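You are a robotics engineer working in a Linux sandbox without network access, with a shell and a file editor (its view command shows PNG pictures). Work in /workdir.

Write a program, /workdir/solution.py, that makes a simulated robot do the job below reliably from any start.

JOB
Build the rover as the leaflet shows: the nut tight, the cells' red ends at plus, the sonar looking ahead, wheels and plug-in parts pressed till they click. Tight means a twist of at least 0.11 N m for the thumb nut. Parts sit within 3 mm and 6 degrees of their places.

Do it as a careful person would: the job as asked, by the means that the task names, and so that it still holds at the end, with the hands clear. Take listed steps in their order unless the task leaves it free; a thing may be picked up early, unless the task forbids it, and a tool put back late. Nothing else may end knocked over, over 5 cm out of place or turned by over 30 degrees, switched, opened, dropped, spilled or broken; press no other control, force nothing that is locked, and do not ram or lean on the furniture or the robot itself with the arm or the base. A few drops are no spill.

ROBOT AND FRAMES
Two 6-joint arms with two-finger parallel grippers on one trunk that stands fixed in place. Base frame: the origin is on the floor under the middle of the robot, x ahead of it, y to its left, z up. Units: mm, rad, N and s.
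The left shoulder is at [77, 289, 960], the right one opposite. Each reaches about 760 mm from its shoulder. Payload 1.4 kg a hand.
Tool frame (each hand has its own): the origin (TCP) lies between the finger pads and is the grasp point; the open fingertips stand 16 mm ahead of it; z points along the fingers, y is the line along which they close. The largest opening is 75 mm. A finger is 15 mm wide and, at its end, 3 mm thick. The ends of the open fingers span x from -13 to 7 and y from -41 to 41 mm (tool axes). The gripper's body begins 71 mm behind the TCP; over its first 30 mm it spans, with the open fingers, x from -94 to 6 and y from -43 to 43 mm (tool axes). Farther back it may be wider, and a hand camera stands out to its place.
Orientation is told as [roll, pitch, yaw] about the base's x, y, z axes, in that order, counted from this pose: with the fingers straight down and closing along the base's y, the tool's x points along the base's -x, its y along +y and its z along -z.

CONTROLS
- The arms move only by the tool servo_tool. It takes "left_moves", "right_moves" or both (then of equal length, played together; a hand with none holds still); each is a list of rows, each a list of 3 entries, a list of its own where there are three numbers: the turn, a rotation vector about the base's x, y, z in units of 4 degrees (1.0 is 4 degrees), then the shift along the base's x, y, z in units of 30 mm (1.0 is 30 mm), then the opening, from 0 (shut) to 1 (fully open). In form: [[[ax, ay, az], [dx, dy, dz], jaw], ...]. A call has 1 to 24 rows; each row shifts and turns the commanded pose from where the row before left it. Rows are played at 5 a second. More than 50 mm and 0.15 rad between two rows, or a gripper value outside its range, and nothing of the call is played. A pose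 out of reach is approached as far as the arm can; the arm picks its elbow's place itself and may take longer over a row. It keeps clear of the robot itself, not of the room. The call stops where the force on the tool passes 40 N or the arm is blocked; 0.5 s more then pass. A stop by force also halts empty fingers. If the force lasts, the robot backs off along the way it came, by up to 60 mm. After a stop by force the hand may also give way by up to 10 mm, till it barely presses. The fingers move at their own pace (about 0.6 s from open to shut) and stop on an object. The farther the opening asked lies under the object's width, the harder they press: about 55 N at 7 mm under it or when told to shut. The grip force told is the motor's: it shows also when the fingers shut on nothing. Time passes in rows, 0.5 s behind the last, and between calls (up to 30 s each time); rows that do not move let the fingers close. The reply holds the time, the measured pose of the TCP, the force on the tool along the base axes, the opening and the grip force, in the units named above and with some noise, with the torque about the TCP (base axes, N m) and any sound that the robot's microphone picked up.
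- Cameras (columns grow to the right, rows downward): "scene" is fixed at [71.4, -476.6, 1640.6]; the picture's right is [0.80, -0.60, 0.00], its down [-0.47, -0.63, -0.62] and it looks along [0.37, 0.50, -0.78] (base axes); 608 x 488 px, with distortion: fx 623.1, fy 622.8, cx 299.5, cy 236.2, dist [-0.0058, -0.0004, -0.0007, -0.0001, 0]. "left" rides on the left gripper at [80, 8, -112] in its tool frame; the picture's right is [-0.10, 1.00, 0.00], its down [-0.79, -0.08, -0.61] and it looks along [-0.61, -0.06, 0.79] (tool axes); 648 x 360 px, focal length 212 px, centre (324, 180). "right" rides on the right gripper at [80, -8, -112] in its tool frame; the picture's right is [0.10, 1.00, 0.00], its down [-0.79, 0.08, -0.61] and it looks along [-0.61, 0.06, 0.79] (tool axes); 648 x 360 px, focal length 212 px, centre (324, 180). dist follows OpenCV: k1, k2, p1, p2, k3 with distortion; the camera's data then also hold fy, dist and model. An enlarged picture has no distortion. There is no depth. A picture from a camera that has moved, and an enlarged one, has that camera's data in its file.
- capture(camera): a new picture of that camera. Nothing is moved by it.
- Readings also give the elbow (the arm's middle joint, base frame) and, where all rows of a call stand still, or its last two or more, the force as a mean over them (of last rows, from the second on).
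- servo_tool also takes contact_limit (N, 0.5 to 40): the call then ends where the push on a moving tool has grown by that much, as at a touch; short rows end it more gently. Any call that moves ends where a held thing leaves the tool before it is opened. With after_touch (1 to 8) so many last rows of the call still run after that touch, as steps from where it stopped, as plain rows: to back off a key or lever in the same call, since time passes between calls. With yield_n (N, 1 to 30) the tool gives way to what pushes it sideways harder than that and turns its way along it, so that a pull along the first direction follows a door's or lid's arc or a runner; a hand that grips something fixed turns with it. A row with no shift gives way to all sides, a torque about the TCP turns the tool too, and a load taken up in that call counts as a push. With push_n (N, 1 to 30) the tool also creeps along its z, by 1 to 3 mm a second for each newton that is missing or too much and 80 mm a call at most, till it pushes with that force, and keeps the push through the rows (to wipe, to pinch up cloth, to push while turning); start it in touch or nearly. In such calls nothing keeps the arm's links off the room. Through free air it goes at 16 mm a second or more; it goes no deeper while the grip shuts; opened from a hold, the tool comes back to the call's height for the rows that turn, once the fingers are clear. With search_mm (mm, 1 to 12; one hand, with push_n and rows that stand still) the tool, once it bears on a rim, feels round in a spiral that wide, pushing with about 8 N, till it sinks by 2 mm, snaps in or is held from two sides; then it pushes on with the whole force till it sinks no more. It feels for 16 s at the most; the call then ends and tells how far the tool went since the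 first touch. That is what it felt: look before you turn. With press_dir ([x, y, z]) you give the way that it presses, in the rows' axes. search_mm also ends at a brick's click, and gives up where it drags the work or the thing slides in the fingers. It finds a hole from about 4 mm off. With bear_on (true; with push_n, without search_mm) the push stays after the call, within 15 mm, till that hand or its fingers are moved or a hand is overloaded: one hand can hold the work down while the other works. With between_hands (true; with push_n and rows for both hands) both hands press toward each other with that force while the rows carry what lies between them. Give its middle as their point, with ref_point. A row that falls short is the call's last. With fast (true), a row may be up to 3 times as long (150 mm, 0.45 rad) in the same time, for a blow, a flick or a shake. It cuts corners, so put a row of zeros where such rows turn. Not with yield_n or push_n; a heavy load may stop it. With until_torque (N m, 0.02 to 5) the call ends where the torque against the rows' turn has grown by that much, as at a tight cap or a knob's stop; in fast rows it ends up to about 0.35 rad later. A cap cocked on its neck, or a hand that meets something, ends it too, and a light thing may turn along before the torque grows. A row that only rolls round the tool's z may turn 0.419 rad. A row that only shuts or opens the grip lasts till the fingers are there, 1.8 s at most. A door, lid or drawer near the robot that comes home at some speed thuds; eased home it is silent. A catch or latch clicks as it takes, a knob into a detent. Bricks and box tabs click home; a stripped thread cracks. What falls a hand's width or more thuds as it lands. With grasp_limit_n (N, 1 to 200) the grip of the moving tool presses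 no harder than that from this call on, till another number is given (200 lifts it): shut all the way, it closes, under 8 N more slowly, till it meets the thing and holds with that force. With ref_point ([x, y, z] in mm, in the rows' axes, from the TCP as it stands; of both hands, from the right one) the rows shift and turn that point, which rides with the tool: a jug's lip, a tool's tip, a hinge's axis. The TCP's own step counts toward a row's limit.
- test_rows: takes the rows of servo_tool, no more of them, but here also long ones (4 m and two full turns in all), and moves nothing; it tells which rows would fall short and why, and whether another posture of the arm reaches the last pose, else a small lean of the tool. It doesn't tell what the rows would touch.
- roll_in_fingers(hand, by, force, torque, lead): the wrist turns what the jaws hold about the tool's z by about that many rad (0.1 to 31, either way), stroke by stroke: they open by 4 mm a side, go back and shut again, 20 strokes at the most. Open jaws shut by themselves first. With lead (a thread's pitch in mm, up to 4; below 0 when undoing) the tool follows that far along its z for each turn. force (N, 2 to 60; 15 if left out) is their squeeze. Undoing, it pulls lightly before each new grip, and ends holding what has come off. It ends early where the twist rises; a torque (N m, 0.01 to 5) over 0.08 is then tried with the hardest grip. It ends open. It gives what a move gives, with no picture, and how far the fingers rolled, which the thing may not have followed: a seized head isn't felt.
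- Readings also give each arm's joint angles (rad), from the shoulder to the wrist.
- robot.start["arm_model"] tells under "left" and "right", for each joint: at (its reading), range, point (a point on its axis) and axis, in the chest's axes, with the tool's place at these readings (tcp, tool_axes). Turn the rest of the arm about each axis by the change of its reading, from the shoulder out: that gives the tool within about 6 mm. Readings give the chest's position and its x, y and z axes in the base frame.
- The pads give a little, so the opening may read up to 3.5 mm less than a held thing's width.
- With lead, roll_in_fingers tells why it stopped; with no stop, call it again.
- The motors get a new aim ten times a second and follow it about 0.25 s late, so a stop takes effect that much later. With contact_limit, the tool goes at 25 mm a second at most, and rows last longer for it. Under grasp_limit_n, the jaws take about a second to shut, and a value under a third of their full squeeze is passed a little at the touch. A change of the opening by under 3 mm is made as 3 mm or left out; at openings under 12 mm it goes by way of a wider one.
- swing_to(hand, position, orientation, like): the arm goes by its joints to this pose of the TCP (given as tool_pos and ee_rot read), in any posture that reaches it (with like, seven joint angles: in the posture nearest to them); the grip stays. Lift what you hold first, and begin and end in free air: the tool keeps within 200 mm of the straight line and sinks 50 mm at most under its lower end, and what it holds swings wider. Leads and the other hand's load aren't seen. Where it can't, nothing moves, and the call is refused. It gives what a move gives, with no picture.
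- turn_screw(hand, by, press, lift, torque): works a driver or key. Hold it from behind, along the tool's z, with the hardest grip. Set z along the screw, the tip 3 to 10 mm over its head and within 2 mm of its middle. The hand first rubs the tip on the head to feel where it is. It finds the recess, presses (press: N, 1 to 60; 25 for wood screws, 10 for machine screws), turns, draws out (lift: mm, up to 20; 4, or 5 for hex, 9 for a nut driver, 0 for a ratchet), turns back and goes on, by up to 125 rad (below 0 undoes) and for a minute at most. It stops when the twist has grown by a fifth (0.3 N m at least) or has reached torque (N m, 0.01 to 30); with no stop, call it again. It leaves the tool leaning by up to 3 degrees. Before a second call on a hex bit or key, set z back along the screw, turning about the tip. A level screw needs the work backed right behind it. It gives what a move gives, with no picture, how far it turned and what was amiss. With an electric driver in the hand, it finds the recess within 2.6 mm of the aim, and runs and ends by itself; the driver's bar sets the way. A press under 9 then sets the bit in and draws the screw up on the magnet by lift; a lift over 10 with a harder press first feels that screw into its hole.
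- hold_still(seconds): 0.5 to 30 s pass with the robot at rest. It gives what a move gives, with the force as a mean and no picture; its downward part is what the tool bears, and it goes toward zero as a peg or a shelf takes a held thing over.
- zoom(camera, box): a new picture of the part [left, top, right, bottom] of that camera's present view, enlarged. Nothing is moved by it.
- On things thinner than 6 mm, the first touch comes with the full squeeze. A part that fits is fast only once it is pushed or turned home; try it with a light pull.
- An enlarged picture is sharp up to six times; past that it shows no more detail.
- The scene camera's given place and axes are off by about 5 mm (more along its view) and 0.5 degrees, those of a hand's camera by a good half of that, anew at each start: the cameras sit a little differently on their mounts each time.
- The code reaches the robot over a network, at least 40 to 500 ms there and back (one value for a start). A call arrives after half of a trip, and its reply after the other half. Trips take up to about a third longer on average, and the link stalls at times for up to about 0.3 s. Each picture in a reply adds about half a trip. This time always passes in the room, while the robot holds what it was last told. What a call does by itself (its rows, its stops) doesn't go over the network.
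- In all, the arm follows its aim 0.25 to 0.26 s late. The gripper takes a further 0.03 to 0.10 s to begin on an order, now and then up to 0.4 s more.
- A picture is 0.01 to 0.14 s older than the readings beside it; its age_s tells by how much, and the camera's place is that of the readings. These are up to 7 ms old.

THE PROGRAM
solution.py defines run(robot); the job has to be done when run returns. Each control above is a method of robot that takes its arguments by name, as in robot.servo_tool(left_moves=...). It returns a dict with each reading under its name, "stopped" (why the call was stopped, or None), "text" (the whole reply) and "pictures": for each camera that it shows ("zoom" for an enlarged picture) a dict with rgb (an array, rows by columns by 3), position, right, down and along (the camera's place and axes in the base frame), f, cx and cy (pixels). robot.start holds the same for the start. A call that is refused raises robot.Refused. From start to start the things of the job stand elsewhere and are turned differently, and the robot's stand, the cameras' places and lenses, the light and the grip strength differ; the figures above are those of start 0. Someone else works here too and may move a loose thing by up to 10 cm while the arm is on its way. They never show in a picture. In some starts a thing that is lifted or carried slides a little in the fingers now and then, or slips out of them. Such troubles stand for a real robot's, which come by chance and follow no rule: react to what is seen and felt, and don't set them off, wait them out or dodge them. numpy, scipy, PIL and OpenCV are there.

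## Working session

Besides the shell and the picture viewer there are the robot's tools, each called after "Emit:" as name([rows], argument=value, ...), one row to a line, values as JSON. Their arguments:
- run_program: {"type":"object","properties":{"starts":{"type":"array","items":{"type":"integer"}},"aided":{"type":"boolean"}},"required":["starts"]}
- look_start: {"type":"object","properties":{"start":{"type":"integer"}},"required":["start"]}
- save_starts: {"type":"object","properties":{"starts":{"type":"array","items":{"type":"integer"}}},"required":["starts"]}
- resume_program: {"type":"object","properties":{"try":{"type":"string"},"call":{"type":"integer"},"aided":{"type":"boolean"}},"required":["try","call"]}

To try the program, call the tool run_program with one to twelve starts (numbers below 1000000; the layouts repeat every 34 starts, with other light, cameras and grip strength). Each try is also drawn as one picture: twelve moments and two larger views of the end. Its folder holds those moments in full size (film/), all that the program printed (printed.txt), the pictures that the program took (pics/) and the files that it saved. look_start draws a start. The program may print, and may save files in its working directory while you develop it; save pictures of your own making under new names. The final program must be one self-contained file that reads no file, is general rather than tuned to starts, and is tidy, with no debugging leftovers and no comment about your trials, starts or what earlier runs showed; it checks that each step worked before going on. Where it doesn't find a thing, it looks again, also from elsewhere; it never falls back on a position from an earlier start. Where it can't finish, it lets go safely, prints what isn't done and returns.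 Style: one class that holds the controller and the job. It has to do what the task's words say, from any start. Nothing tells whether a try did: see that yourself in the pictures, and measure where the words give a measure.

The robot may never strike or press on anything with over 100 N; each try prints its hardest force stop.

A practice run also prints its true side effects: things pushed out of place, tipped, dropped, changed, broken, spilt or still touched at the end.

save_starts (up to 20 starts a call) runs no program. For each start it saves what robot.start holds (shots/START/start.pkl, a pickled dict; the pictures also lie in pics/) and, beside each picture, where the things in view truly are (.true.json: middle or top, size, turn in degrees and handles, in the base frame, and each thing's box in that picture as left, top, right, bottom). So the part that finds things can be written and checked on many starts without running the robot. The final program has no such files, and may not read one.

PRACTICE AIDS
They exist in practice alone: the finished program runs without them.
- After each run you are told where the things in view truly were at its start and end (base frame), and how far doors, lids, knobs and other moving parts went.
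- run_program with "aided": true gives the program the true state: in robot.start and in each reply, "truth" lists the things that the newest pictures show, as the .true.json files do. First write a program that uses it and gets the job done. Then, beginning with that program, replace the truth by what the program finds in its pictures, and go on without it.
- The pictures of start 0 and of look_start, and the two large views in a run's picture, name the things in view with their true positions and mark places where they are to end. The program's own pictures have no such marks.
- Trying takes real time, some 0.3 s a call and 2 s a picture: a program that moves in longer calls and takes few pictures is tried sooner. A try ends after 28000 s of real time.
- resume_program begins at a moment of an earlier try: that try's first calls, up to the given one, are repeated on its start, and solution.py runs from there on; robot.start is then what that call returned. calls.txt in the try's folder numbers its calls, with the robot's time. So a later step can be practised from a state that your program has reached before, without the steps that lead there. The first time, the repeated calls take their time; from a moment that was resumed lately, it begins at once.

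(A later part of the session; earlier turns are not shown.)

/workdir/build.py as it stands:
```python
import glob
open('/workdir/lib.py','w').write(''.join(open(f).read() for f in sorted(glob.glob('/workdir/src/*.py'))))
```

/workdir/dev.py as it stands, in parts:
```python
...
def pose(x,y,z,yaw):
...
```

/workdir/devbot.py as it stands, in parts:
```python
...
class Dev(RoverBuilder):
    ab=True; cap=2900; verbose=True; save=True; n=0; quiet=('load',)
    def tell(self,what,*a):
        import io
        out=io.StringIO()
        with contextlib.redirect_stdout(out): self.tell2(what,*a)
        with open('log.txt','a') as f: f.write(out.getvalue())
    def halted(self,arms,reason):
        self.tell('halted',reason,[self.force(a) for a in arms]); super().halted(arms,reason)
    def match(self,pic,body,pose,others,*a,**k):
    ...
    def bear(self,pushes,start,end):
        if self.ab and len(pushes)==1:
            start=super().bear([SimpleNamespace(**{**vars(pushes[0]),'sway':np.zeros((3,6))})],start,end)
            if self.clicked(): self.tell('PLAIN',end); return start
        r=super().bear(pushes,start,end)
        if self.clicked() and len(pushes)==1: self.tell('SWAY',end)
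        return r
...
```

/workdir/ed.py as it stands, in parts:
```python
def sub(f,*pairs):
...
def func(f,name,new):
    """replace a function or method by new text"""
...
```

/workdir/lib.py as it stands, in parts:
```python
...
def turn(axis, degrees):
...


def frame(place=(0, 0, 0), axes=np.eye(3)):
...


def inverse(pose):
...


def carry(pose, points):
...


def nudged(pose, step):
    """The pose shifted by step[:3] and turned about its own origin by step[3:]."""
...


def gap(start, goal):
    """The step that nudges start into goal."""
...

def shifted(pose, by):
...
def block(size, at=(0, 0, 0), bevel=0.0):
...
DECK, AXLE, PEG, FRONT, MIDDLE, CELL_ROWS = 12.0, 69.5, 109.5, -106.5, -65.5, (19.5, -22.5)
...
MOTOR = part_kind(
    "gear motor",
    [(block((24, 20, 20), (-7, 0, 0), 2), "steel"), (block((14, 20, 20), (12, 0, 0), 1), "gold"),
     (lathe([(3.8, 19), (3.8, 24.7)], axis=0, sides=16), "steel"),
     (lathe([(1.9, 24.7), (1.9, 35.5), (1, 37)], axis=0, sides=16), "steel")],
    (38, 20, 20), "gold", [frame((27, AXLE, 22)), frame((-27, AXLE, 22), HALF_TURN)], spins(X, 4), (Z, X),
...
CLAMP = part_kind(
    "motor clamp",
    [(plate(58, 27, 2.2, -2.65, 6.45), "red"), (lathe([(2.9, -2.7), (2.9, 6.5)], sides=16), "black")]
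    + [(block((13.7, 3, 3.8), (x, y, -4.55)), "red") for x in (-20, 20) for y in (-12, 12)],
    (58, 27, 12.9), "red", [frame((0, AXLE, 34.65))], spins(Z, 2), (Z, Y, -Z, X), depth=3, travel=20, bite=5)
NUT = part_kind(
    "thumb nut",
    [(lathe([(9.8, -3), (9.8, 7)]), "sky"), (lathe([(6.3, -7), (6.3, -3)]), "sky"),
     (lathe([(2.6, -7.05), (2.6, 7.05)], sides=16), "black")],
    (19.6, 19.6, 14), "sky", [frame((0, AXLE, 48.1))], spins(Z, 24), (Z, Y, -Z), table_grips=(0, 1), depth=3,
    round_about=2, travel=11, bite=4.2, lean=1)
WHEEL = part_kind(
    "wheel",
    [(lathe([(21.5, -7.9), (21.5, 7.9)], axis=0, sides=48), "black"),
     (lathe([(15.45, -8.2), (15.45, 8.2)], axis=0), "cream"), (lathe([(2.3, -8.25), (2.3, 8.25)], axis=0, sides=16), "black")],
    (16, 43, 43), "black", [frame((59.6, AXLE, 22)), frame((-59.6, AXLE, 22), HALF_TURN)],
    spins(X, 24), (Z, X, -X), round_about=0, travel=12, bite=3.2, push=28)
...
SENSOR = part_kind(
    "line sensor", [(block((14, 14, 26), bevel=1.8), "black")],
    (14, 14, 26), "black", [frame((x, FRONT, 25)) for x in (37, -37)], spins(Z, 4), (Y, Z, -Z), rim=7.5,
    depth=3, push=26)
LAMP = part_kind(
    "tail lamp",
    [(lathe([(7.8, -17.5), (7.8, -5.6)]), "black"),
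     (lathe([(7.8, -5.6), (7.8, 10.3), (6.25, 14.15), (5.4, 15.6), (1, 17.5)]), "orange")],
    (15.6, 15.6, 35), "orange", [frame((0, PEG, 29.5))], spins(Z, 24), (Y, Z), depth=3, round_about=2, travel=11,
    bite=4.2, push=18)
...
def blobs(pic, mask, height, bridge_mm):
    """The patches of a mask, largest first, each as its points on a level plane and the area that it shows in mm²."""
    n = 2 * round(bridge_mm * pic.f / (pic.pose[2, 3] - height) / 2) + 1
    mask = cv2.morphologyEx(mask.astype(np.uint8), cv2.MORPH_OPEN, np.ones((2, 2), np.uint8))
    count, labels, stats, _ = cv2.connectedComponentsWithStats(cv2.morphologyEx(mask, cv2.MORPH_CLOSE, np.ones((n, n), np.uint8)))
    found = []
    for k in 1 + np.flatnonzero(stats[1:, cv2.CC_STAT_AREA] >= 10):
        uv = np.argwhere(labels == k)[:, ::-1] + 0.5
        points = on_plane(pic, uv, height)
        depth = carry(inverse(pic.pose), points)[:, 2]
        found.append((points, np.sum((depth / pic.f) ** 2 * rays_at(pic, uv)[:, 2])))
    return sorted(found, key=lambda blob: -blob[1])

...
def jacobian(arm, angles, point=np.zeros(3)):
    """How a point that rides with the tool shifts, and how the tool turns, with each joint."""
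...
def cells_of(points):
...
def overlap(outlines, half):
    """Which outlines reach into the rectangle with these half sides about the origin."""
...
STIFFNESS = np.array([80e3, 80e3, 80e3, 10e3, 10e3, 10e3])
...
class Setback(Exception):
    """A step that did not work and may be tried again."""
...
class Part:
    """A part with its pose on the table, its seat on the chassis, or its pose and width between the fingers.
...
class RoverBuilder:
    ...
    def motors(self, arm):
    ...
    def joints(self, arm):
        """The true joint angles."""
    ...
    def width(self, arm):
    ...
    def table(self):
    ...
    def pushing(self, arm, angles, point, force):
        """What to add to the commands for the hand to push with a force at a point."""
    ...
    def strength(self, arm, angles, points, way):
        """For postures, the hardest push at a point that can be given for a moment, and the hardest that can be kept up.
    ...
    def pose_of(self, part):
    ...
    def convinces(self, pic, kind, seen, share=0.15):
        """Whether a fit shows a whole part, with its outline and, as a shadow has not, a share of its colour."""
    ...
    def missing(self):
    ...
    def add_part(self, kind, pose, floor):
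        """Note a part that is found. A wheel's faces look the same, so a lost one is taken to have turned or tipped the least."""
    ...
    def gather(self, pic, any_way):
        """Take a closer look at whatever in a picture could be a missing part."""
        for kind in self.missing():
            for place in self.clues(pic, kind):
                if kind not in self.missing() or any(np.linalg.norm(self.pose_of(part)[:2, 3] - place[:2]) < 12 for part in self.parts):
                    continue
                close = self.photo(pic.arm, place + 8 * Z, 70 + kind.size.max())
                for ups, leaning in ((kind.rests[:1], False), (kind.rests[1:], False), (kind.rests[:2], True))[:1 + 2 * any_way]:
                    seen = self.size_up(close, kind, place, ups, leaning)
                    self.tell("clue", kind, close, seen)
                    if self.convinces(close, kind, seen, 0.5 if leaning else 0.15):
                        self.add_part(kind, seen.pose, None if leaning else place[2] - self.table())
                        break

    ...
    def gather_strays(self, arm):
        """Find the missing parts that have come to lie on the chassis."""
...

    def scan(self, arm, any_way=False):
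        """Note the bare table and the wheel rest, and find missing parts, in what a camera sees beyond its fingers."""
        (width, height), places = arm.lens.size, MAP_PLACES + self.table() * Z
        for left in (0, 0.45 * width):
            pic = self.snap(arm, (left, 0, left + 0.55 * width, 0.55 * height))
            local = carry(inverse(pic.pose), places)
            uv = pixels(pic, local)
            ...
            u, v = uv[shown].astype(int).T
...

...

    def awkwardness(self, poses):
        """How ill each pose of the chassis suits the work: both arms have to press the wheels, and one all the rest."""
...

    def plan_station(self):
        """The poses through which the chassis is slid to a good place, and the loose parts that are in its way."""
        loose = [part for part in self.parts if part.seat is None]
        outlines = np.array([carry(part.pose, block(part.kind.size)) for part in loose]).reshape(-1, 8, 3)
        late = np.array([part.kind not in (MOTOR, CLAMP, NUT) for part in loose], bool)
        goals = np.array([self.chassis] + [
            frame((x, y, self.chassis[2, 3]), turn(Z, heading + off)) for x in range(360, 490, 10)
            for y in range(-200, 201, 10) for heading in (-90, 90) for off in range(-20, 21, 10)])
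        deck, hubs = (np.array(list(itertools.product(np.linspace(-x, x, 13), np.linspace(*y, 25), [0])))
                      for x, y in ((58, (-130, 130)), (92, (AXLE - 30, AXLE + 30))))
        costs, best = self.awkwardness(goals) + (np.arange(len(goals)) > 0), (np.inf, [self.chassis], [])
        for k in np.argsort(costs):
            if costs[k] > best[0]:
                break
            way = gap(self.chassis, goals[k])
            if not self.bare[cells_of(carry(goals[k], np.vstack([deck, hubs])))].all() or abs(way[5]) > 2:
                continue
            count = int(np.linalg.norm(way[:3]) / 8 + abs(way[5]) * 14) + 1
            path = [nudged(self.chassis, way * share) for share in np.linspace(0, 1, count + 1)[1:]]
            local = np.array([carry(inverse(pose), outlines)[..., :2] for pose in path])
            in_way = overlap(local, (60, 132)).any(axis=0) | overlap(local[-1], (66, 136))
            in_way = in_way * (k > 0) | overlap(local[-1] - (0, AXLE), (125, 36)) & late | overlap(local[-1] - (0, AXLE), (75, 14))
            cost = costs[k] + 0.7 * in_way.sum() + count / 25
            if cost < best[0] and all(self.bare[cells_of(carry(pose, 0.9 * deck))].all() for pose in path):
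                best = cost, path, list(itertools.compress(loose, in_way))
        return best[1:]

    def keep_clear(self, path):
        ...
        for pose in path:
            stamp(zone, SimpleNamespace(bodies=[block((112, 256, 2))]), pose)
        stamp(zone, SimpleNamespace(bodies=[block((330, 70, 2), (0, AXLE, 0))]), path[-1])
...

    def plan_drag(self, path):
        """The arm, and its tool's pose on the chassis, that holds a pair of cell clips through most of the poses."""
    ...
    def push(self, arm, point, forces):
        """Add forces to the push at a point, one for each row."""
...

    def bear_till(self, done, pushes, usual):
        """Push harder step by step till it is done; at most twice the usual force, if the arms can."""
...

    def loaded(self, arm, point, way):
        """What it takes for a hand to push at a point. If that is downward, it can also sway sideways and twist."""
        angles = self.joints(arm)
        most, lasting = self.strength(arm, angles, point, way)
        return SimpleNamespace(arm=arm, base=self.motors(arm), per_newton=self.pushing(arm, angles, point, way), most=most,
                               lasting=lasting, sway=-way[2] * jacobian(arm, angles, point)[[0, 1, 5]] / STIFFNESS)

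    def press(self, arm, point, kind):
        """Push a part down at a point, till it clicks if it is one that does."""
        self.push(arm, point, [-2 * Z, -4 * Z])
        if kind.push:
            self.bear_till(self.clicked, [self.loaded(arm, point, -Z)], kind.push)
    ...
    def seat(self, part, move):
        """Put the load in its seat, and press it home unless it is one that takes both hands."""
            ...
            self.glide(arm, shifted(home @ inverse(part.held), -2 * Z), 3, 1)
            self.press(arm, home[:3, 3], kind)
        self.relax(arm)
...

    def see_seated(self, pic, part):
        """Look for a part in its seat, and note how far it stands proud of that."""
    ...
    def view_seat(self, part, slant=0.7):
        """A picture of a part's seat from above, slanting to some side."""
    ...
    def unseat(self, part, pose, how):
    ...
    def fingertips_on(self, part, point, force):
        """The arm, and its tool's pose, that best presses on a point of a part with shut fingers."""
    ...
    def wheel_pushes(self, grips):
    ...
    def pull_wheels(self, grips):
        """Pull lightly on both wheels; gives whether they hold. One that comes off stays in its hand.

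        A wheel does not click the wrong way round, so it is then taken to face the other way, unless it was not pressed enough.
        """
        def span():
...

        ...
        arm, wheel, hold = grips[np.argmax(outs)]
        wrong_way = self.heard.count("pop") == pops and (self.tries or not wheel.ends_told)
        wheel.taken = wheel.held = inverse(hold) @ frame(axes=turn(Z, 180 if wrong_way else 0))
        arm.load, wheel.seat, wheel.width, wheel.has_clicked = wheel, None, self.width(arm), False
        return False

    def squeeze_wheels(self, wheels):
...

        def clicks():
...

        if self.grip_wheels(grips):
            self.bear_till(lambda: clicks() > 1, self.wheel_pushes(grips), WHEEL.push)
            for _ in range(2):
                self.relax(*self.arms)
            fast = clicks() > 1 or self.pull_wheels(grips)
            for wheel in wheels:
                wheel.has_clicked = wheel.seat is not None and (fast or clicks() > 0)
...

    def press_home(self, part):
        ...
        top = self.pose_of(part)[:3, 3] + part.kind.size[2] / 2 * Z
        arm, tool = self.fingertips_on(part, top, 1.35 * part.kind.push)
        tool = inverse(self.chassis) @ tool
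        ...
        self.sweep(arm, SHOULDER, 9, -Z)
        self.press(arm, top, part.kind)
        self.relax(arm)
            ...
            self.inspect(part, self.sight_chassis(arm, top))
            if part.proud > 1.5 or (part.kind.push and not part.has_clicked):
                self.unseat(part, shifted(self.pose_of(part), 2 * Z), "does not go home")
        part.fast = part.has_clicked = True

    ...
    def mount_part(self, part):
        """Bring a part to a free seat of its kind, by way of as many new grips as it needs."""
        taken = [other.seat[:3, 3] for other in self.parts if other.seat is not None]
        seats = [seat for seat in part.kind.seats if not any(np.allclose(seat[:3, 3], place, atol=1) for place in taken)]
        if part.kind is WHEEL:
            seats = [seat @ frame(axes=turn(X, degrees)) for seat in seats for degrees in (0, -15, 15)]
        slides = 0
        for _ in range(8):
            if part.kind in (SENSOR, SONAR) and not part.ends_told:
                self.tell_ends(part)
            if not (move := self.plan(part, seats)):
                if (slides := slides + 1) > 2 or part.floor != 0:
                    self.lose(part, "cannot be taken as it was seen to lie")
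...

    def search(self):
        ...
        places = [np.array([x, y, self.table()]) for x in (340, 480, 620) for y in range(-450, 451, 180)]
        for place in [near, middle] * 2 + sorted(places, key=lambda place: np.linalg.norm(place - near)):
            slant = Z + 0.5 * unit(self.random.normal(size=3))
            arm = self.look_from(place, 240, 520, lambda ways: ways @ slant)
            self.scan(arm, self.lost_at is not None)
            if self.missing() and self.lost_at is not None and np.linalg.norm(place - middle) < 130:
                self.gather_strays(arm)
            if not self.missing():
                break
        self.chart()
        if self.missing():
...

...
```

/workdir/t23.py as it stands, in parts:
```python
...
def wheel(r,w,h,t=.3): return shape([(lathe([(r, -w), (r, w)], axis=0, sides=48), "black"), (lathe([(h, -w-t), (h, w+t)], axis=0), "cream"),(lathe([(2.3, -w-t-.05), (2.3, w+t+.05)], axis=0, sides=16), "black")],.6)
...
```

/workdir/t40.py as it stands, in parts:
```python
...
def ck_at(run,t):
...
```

```bash
cd /workdir; cat > /tmp/e.py <<'E'
from ed import *
# presses
func('i_handle','bear_till','''    def bear_till(self, done, pushes, least, most):
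        """Push harder step by step till it is done, within what the arms can give."""
        force, most = 4, min(most, *(push.most for push in pushes))
        with contextlib.suppress(Cramped):
            for peak in (*range(least, most, 4), most, most):
                if not done():
                    force = self.bear(pushes, force, peak)
''')
func('i_handle','loaded','''    def loaded(self, arm, point, way):
        """What it takes for a hand to push at a point, and to sway.

        Pushing down, it sways sideways and twists. Pushing along the level, it rocks as the mirror image of the other hand.
        """
        angles = self.joints(arm)
        most, lasting = self.strength(arm, angles, point, way)
        sways = np.eye(6)[[0, 1, 5]] if way[2] < -0.5 else np.pad(60 * np.array([np.cross(Z, way), way[1] * Z]), ((0, 1), (3, 0)))
        return SimpleNamespace(arm=arm, base=self.motors(arm), per_newton=self.pushing(arm, angles, point, way), most=most,
                               lasting=lasting, sway=sways @ jacobian(arm, angles, point) / STIFFNESS)
''')
func('i_handle','press','''    def press(self, arm, point, kind, most):
        """Push a part down at a point; one that clicks, till it does so, with no more than so many newtons."""
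        self.push(arm, point, [-2 * Z, -4 * Z])
        if kind.push:
            self.bear_till(self.clicked, [self.loaded(arm, point, -Z)], kind.push // 2, min(most, 2 * kind.push))
''')
sub('i_handle','self.press(arm, home[:3, 3], kind)','self.press(arm, home[:3, 3], kind, 34)')
sub('j_steps','self.press(arm, top, part.kind)','self.press(arm, top, part.kind, 41)',
'arm, tool = self.fingertips_on(part, top, 1.35 * part.kind.push)','arm, tool = self.fingertips_on(part, top, 41 if part.stiff else 1.35 * part.kind.push)',
'''            if part.proud > 1.5 or (part.kind.push and not part.has_clicked):
                self.unseat(part, shifted(self.pose_of(part), 2 * Z), "does not go home")
''','''            if part.kind.push and not part.has_clicked and not part.stiff:
                part.stiff, self.bearable = True, -1.0
                raise Setback(f"the {part.kind.name} needs a harder push")
            if part.proud > 1.5 or (part.kind.push and not part.has_clicked):
                self.unseat(part, shifted(self.pose_of(part), 2 * Z), "does not go home")
''',
'self.bear_till(lambda: clicks() > 1, self.wheel_pushes(grips), WHEEL.push)','self.bear_till(lambda: clicks() > 1, self.wheel_pushes(grips), WHEEL.push // 2, 41)',
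'''            fast = clicks() > 1 or self.pull_wheels(grips)
''','''            in_doubt = self.tries > 1 or not all(wheel.ends_told for wheel in wheels)
            fast = clicks() > 1 or (in_doubt and self.pull_wheels(grips))
''',
'''        A wheel does not click the wrong way round, so it is then taken to face the other way, unless it was not pressed enough.
''','''        A wheel does not click the wrong way round, so one that comes off silently is taken to face the other way.
''',
'''        wrong_way = self.heard.count("pop") == pops and (self.tries or not wheel.ends_told)
        wheel.taken = wheel.held = inverse(hold) @ frame(axes=turn(Z, 180 if wrong_way else 0))
        arm.load, wheel.seat, wheel.width, wheel.has_clicked = wheel, None, self.width(arm), False
''','''        wheel.taken = wheel.held = inverse(hold) @ frame(axes=turn(Z, 180 * (self.heard.count("pop") == pops)))
        arm.load, wheel.seat, wheel.width, wheel.has_clicked, wheel.skin = wheel, None, self.width(arm), False, None
''')
# station
func('h_station','awkwardness','''    def on_wheels(self):
        return sum(part.kind is WHEEL and part.fast for part in self.parts) == 2

    def awkwardness(self, poses):
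        """How ill each pose of the chassis suits the work that is left.

        Both arms have to press the wheels, and one all the rest. An arm pushes the harder the nearer to its shoulder.
        """
        roots = np.array([arm.root[:2] for arm in self.arms])
        stiff = [part.seat[:, 3] for part in self.parts if part.stiff and part.seat is not None and not part.fast]
        marks = np.einsum("nij,pj->pni", poses[:, :2], [(0, AXLE, 0, 1), (0, PEG, 0, 1), (0, FRONT, 0, 1), *stiff])
        spans, aside = marks[:, :, None] - roots, np.abs(marks[0, :, 1])
        axle, peg, front, *seats = np.linalg.norm(spans, axis=-1)
        excess = [peg.min(axis=1) - 485, front.min(axis=1) - 420, 255 - marks[1:3, :, 0].min(axis=0)]
        excess += [3 * (seat.min(axis=1) - 355) for seat in seats]
        if not self.on_wheels():
            sideways = np.abs(np.einsum("nai,ni->na", spans[0], poses[:, :2, 1]))
            excess += [2 * (axle.min(axis=1) - 448), axle.max(axis=1) - 630, sideways.max(axis=1) - 390, 80 - aside, aside - 180,
                       12 * (poses[:, 0, 0] / 0.3) ** 2]
        return np.maximum(0, excess).sum(axis=0) / 12
''')
func('h_station','plan_station','''    def plan_station(self):
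        """The poses through which the chassis is slid to a good place, and the loose parts that are in its way."""
        loose, rolls = [part for part in self.parts if part.seat is None], self.on_wheels()
        outlines = np.array([carry(part.pose, block(part.kind.size)) for part in loose]).reshape(-1, 8, 3)
        late = np.array([part.kind not in (MOTOR, CLAMP, NUT) and not rolls for part in loose], bool)
        headings = range(0, 360, 15) if rolls else [way + off for way in (-90, 90) for off in range(-20, 21, 10)]
        goals = np.array([self.chassis] + [frame((x, y, self.chassis[2, 3]), axes) for axes in (turn(Z, a) for a in headings)
                                           for x in range(300, 490, 10) for y in range(-300, 301, 10)])
        deck, hubs = (np.array(list(itertools.product(np.linspace(-x, x, 13), np.linspace(*y, 25), [0])))
                      for x, y in ((58, (-130, 130)), (92, (AXLE - 30, AXLE + 30))))
        turns = np.arccos(np.clip(goals[:, :3, 0] @ self.chassis[:3, 0], -1, 1))
        counts = (np.linalg.norm((goals - self.chassis)[:, :3, 3], axis=1) / 8 + 14 * turns).astype(int) + 1
        costs, best = self.awkwardness(goals) + (np.arange(len(goals)) > 0) + counts / 25, (np.inf, [self.chassis], [])
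        for k in np.argsort(costs):
            if costs[k] > best[0]:
                break
            if turns[k] > 2 or not self.bare[cells_of(carry(goals[k], np.vstack([deck, hubs])))].all():
                continue
            path = [nudged(self.chassis, gap(self.chassis, goals[k]) * share) for share in np.linspace(0, 1, counts[k] + 1)[1:]]
            local = np.array([carry(inverse(pose), outlines)[..., :2] for pose in path])
            in_way = overlap(local, (72 if rolls else 60, 132)).any(axis=0) | overlap(local[-1], (66, 136))
            in_way = in_way * (k > 0) | overlap(local[-1] - (0, AXLE), (125, 36)) & late | overlap(local[-1] - (0, AXLE), (75, 14))
            cost = costs[k] + 0.7 * in_way.sum()
            if cost < best[0] and all(self.bare[cells_of(carry(pose, 0.9 * deck))].all() for pose in path):
                best = cost, path, list(itertools.compress(loose, in_way))
        return best[1:]
''')
sub('h_station','block((112, 256, 2))','block((136 if self.on_wheels() else 112, 256, 2))')
# search
sub('g_survey','''                    if self.convinces(close, kind, seen, 0.5 if leaning else 0.15):
                        self.add_part(kind, seen.pose, None if leaning else place[2] - self.table())
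''','''                    in_chassis = overlap(carry(inverse(self.chassis), seen.pose[None, :3, 3])[:, :2], (52, 124))
                    if self.convinces(close, kind, seen, 0.5 if leaning else 0.15) and (leaning or not in_chassis):
                        self.add_part(kind, seen.pose, None if leaning else place[2] - self.table())
''','''    def scan(self, arm, any_way=False):''','''    def free_seats(self, kind):
        taken = [part.seat[:3, 3] for part in self.parts if part.seat is not None]
        return [seat for seat in kind.seats if not any(np.allclose(seat[:3, 3], place, atol=1) for place in taken)]

    def gather_seated(self, near):
        """Find the missing parts that sit in a seat of their kind near a place."""
        for kind in self.missing():
            for part in (Part(kind, self.chassis @ seat, seat=seat) for seat in self.free_seats(kind)):
                if kind in self.missing() and np.linalg.norm((part.pose[:3, 3] - near)[:2]) < 45:
                    seen = self.see_seated(pic := self.view_seat(part), part)
                    if seen.seated and self.convinces(pic, kind, seen):
                        self.parts.append(part)

    def scan(self, arm, any_way=False):''')
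sub('k_job','''        taken = [other.seat[:3, 3] for other in self.parts if other.seat is not None]
        seats = [seat for seat in part.kind.seats if not any(np.allclose(seat[:3, 3], place, atol=1) for place in taken)]
''','''        seats = self.free_seats(part.kind)
''','(slides := slides + 1) > 2','(slides := slides + 1) > 3','for _ in range(8):\n            if part.kind in (SENSOR','for _ in range(9):\n            if part.kind in (SENSOR',
'''        for place in [near, middle] * 2 + sorted(places, key=lambda place: np.linalg.norm(place - near)):
            slant''','''        for place in [near, middle] * 2 + sorted(places, key=lambda place: np.linalg.norm(place - near)):
            if place is near:
                self.gather_seated(near)
            if not self.missing():
                break
            slant''','''                self.gather_strays(arm)
            if not self.missing():
                break
''','''                self.gather_strays(arm)
''')
sub('d_wtints','count, labels, stats, _ =','_, labels, stats, _ =')
E
PYTHONPATH=. python3 /tmp/e.py && python3 build.py && python3 chk.py; sed -i 's/if self.ab and len(pushes)==1:/if self.ab and len(pushes)==2 and end>0:/; s/start=super().bear(\[SimpleNamespace(\*\*{\*\*vars(pushes\[0\]),.sway.:np.zeros((3,6))})\],start,end)/start=super().bear([SimpleNamespace(**{**vars(p),"sway":np.zeros((3,6))}) for p in pushes],start,end); self.tell("PLAIN",end)/' devbot.py; grep -n "def bear" -A8 devbot.py
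cat > t53.py <<'E'
from t40 import *
import time
np.set_printoptions(precision=0,suppress=True)
def show(b,label):
    t=time.time(); path,W=b.plan_station(); p=path[-1]
    out=[label,b.chassis[:2,3],'->',p[:2,3],'%.0f'%np.degrees(np.arctan2(p[1,0],p[0,0])),'awk %.1f %.1f'%tuple(b.awkwardness(np.array([b.chassis,p]))),[w.kind.name for w in W],'%.1fs'%(time.time()-t)]
    if len(path)>1:
        try: a,h,pp=b.plan_drag(path); out.append('%s %d/%d'%(a.side,len(pp),len(path)))
        except Setback as e: out.append(e)
    print(*out)
for s in (26,12,10,4,17,31,13):
    run='069_start%d'%s; log=open('runs/%s/log.txt'%run).read().split('\n')
    t0=[float(l.split()[0]) for l in log if ' station ' in l][0]
    b=ck_at(run,t0+0.1); show(b,run)
    if s==12: continue
    for kind in (SENSOR,LAMP):
        t=[float(l.split()[2]) for l in log if l.startswith('CK') and 'line sensor' in l and 'mount' in l][0]
        b=ck_at(run,t+0.6)
        p=[p for p in b.parts if p.kind is kind][0]; p.seat=kind.seats[0]; p.stiff=True; show(b,'   '+kind.name)
E
OMP_NUM_THREADS=1 python3 t53.py
```

```text
unused tell args
never used RoverBuilder
never used __init__
never used build
37:    def bear(self,pushes,start,end):
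38-        if self.ab and len(pushes)==2 and end>0:
39-            start=super().bear([SimpleNamespace(**{**vars(p),"sway":np.zeros((3,6))}) for p in pushes],start,end); self.tell("PLAIN",end)
40-            if self.clicked(): self.tell('PLAIN',end); return start
41-        r=super().bear(pushes,start,end)
42-        if self.clicked() and len(pushes)==1: self.tell('SWAY',end)
43-        return r
44-    def chart(self):
45-        super().chart(); show_map(self)
069_start26 [457. -82.] -> [ 380. -130.] 80 awk 12.7 2.9 ['tail lamp', 'line sensor'] 0.2s right 19/19
   line sensor [ 373. -127.] -> [ 370. -120.] -0 awk 28.3 0.0 [] 0.1s right 19/19
   tail lamp [ 373. -127.] -> [ 380. -130.] 45 awk 1.6 0.0 [] 0.1s right 8/8
069_start12 [487.  59.] -> [420. 130.] -90 awk 39.2 6.8 ['thumb nut', 'gear motor', 'controller'] 0.1s left 14/14
069_start10 [390.  90.] -> [390. 100.] -90 awk 6.2 0.8 [] 0.1s left 4/4
   line sensor [375. 133.] -> [370. 130.] -90 awk 0.0 0.0 [] 0.1s
   tail lamp [375. 133.] -> [380. 130.] -15 awk 25.0 0.0 ['line sensor'] 0.3s left 19/19
069_start4 [443.  57.] -> [ 420. -160.] -90 awk 25.5 4.3 ['gear motor', 'radio', 'line sensor'] 0.1s right 30/30
   line sensor [ 404. -161.] -> [ 404. -161.] -92 awk 0.0 0.0 [] 0.1s
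   tail lamp [ 404. -161.] -> [ 400. -150.] -180 awk 29.5 0.5 ['sonar'] 0.5s right 24/24
069_start17 [387.  -5.] -> [370.  60.] -90 awk 18.5 1.8 ['wheel', 'motor clamp', 'controller'] 0.1s right 10/10
   line sensor [375.  71.] -> [370.  60.] -90 awk 0.0 0.0 [] 0.1s right 2/2
   tail lamp [375.  71.] -> [360.  10.] -0 awk 31.9 0.0 [] 0.1s left 30/30
069_start31 [448. -35.] -> [380.  80.] -90 awk 14.2 0.0 ['thumb nut', 'line sensor', 'gear motor'] 0.5s right 40/40
   line sensor [371.  86.] -> [380.  80.] -90 awk 0.0 0.0 [] 0.2s left 2/2
   tail lamp [371.  86.] -> [370.  30.] 0 awk 29.0 0.0 [] 0.2s left 29/29
069_start13 [383. -15.] -> [370. -80.] -90 awk 14.6 0.0 ['tail lamp', 'sonar', 'line sensor', 'gear motor'] 0.2s right 9/9
   line sensor [378. -80.] -> [378. -80.] -91 awk 0.0 0.0 [] 0.1s
   tail lamp [378. -80.] -> [360. -70.] -165 awk 31.4 0.0 [] 0.1s right 21/21
```

```bash
cd /workdir; sed -i 's/cap=2900/cap=3700/' devbot.py; cat solution.py; OMP_NUM_THREADS=1 timeout 500 python3 mock.py 4 2>&1 | tail -5; df -h /workdir | tail -1; du -sh runs
```

```text
import sys; sys.path.insert(0,'/workdir')
from devbot import *
@guarded
def run(robot):
    b,fresh=builder(robot,Dev); b.heard=''
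    b.build()
    ~~~~~~~~~~~~~^^^^^
  File "/workdir/lib.py", line 1809, in eye_load
    local = inverse(pic.pose) @ pic.tool @ part.held
                    ^^^^^^^^
AttributeError: 'NoneType' object has no attribute 'pose'
/dev/vda        252G   15G   67G  18% /
13G	runs
```

```bash
cd /workdir; cat mock.py | head -60
```

```text
"""blind dry run: catches plain Python errors in the motion code"""
from devbot import *
import sys,os
class Bot:
    Refused=KeyError
    def __init__(s): s.start=pickle.load(open('/workdir/shots/0/start.pkl','rb')); s.n=0; s.t=0; s.snap=False
    def reply(s):
        r=dict(s.b.reading); r.pop('pictures',0); s.t+=1; r.update(clock=s.t,stopped=None,text='',heard='snap' if s.snap else ''); s.snap=False
        for a in s.b.arms:
            q=np.clip(s.b.motors(a),s.b.command(a)-FRICTION[1],s.b.command(a)-FRICTION[0]) if not s.b.stiff else s.b.motors(a); full=np.zeros(7); full[JOINTS]=(q-a.zero)/a.signs; r[a.side+'_joint angles']=full
            r[a.side+'_width']=a.opening if a.opening>0 else s.b.wide; r[a.side+'_moment']=[0,0,0.3]
        return r
    def servo_tool(s,**k):
        assert all(len(v)<=24 for n,v in k.items() if n.endswith('moves')); return s.reply()
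    def swing_to(s,**k): return s.reply()
    def test_rows(s,**k): s.n+=1; print('test_rows',sys._getframe(2).f_code.co_name,sys._getframe(3).f_code.co_name); return {'text':'every row is in reach'}
class Mock(RoverBuilder):
    wide=0; stiff=False
    def photo(s,*a): return None
    def sight_chassis(s,arm,*a,**k): return SimpleNamespace(tool=s.tool(arm))
    def scenery(s,*a): return []
    def see_chassis(s,*a): return True
    def see_part(s,*a): return True
    def see_load(s,*a,**k): pass
    def inspect(s,p,*a): p.proud=0
    def nut_is_down(s,*a): return True
    def tell_ends(s,p): p.ends_told=True
    def take(s,p,m): s.wide=m.hold.width-1; super().take(p,m)
    def drag(s,p): s.wide=23.5; super().drag(p)
    def squeeze_wheels(s,w): s.wide=42; super().squeeze_wheels(w)
    def enter(s,arm,seat): s.lower_in(arm,shifted(seat,arm.load.kind.travel*Z))
    def match(s,pic,body,guess,*a,**k): return SimpleNamespace(score=0,pose=guess)
    def line_up(s,*a,**k): k['wrist_only']=False; return super().line_up(*a,**k)
    def search(s): raise SystemExit('search')
    def bear(s,pushes,a,peak):
        s.stiff=True; s.robot.snap=peak>22; r=super().bear(pushes,a,peak); s.stiff=False; return r
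    def push(s,*a): s.stiff=True; super().push(*a); s.stiff=False
    def tell(s,w,*a):
        if w in('step','station') or (os.environ.get('V') and s.reading['clock']>162 and w in('miss','force','plan')): print(s.reading['clock'],w,*(a[1:] if w=='miss' else a if w!='plan' else ()))
for n in map(int,sys.argv[1:]):
    r=Bot(); b=r.b=Mock(r); from_truth(b,all_truth(n)); b.bare[cells_of(np.array([250,0]))[0]:cells_of(np.array([720,0]))[0],150:650]=True; b.bare&=b.ground<1; b.ready=True
    b.build()
```

```bash
cd /workdir; sed -i 's/    def see_load(s,\*a,\*\*k): pass/    def see_load(s,*a,**k): pass\n    def eye_load(s,arm): pass/; s/s.robot.snap=peak>22;/s.robot.snap=peak>(37 if sum(p.fast for p in s.parts)==12 else 22);/' mock.py; OMP_NUM_THREADS=1 timeout 550 python3 mock.py 4 2>&1 | grep -v test_rows | tail -14
```

```text
699 station [385.57  76.39] 0.005766382213707944 []
699 step mount the tail lamp
743 step press the tail lamp home
Setback (press the tail lamp home): the tail lamp does not go home.
763 step mount the tail lamp
807 step press the tail lamp home
Setback (press the tail lamp home): the tail lamp does not go home.
827 step bring the chassis within reach
827 station [385.57  76.39] 0.005766382213707944 []
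827 step mount the tail lamp
871 step press the tail lamp home
Setback (press the tail lamp home): the tail lamp does not go home.
891 step mount the tail lamp
Not done: press the tail lamp home, and what follows that in the leaflet.
```

```bash
cd /workdir; cat > /tmp/e.py <<'E'
from ed import *
sub('i_handle','kind.push // 2, min(most, 2 * kind.push))','kind.push // 2, most)','self.press(arm, home[:3, 3], kind, 34)','self.press(arm, home[:3, 3], kind, min(34, 2 * kind.push))')
sub('j_steps','self.press(arm, top, part.kind, 41)','self.press(arm, top, part.kind, 41 if part.stiff else min(38, 2 * part.kind.push))')
E
PYTHONPATH=. python3 /tmp/e.py && python3 build.py; OMP_NUM_THREADS=1 timeout 550 python3 mock.py 4 2>&1 | grep -v test_rows | tail -9
```

```text
408 step mount the line sensor
449 step mount the tail lamp
520 step press the tail lamp home
Setback (press the tail lamp home): the tail lamp needs a harder push.
538 step bring the chassis within reach
538 station [380.  80.] -9.541664797199867e-15 []
550 step press the tail lamp home
567 step mount the sonar
The rover is built.
```

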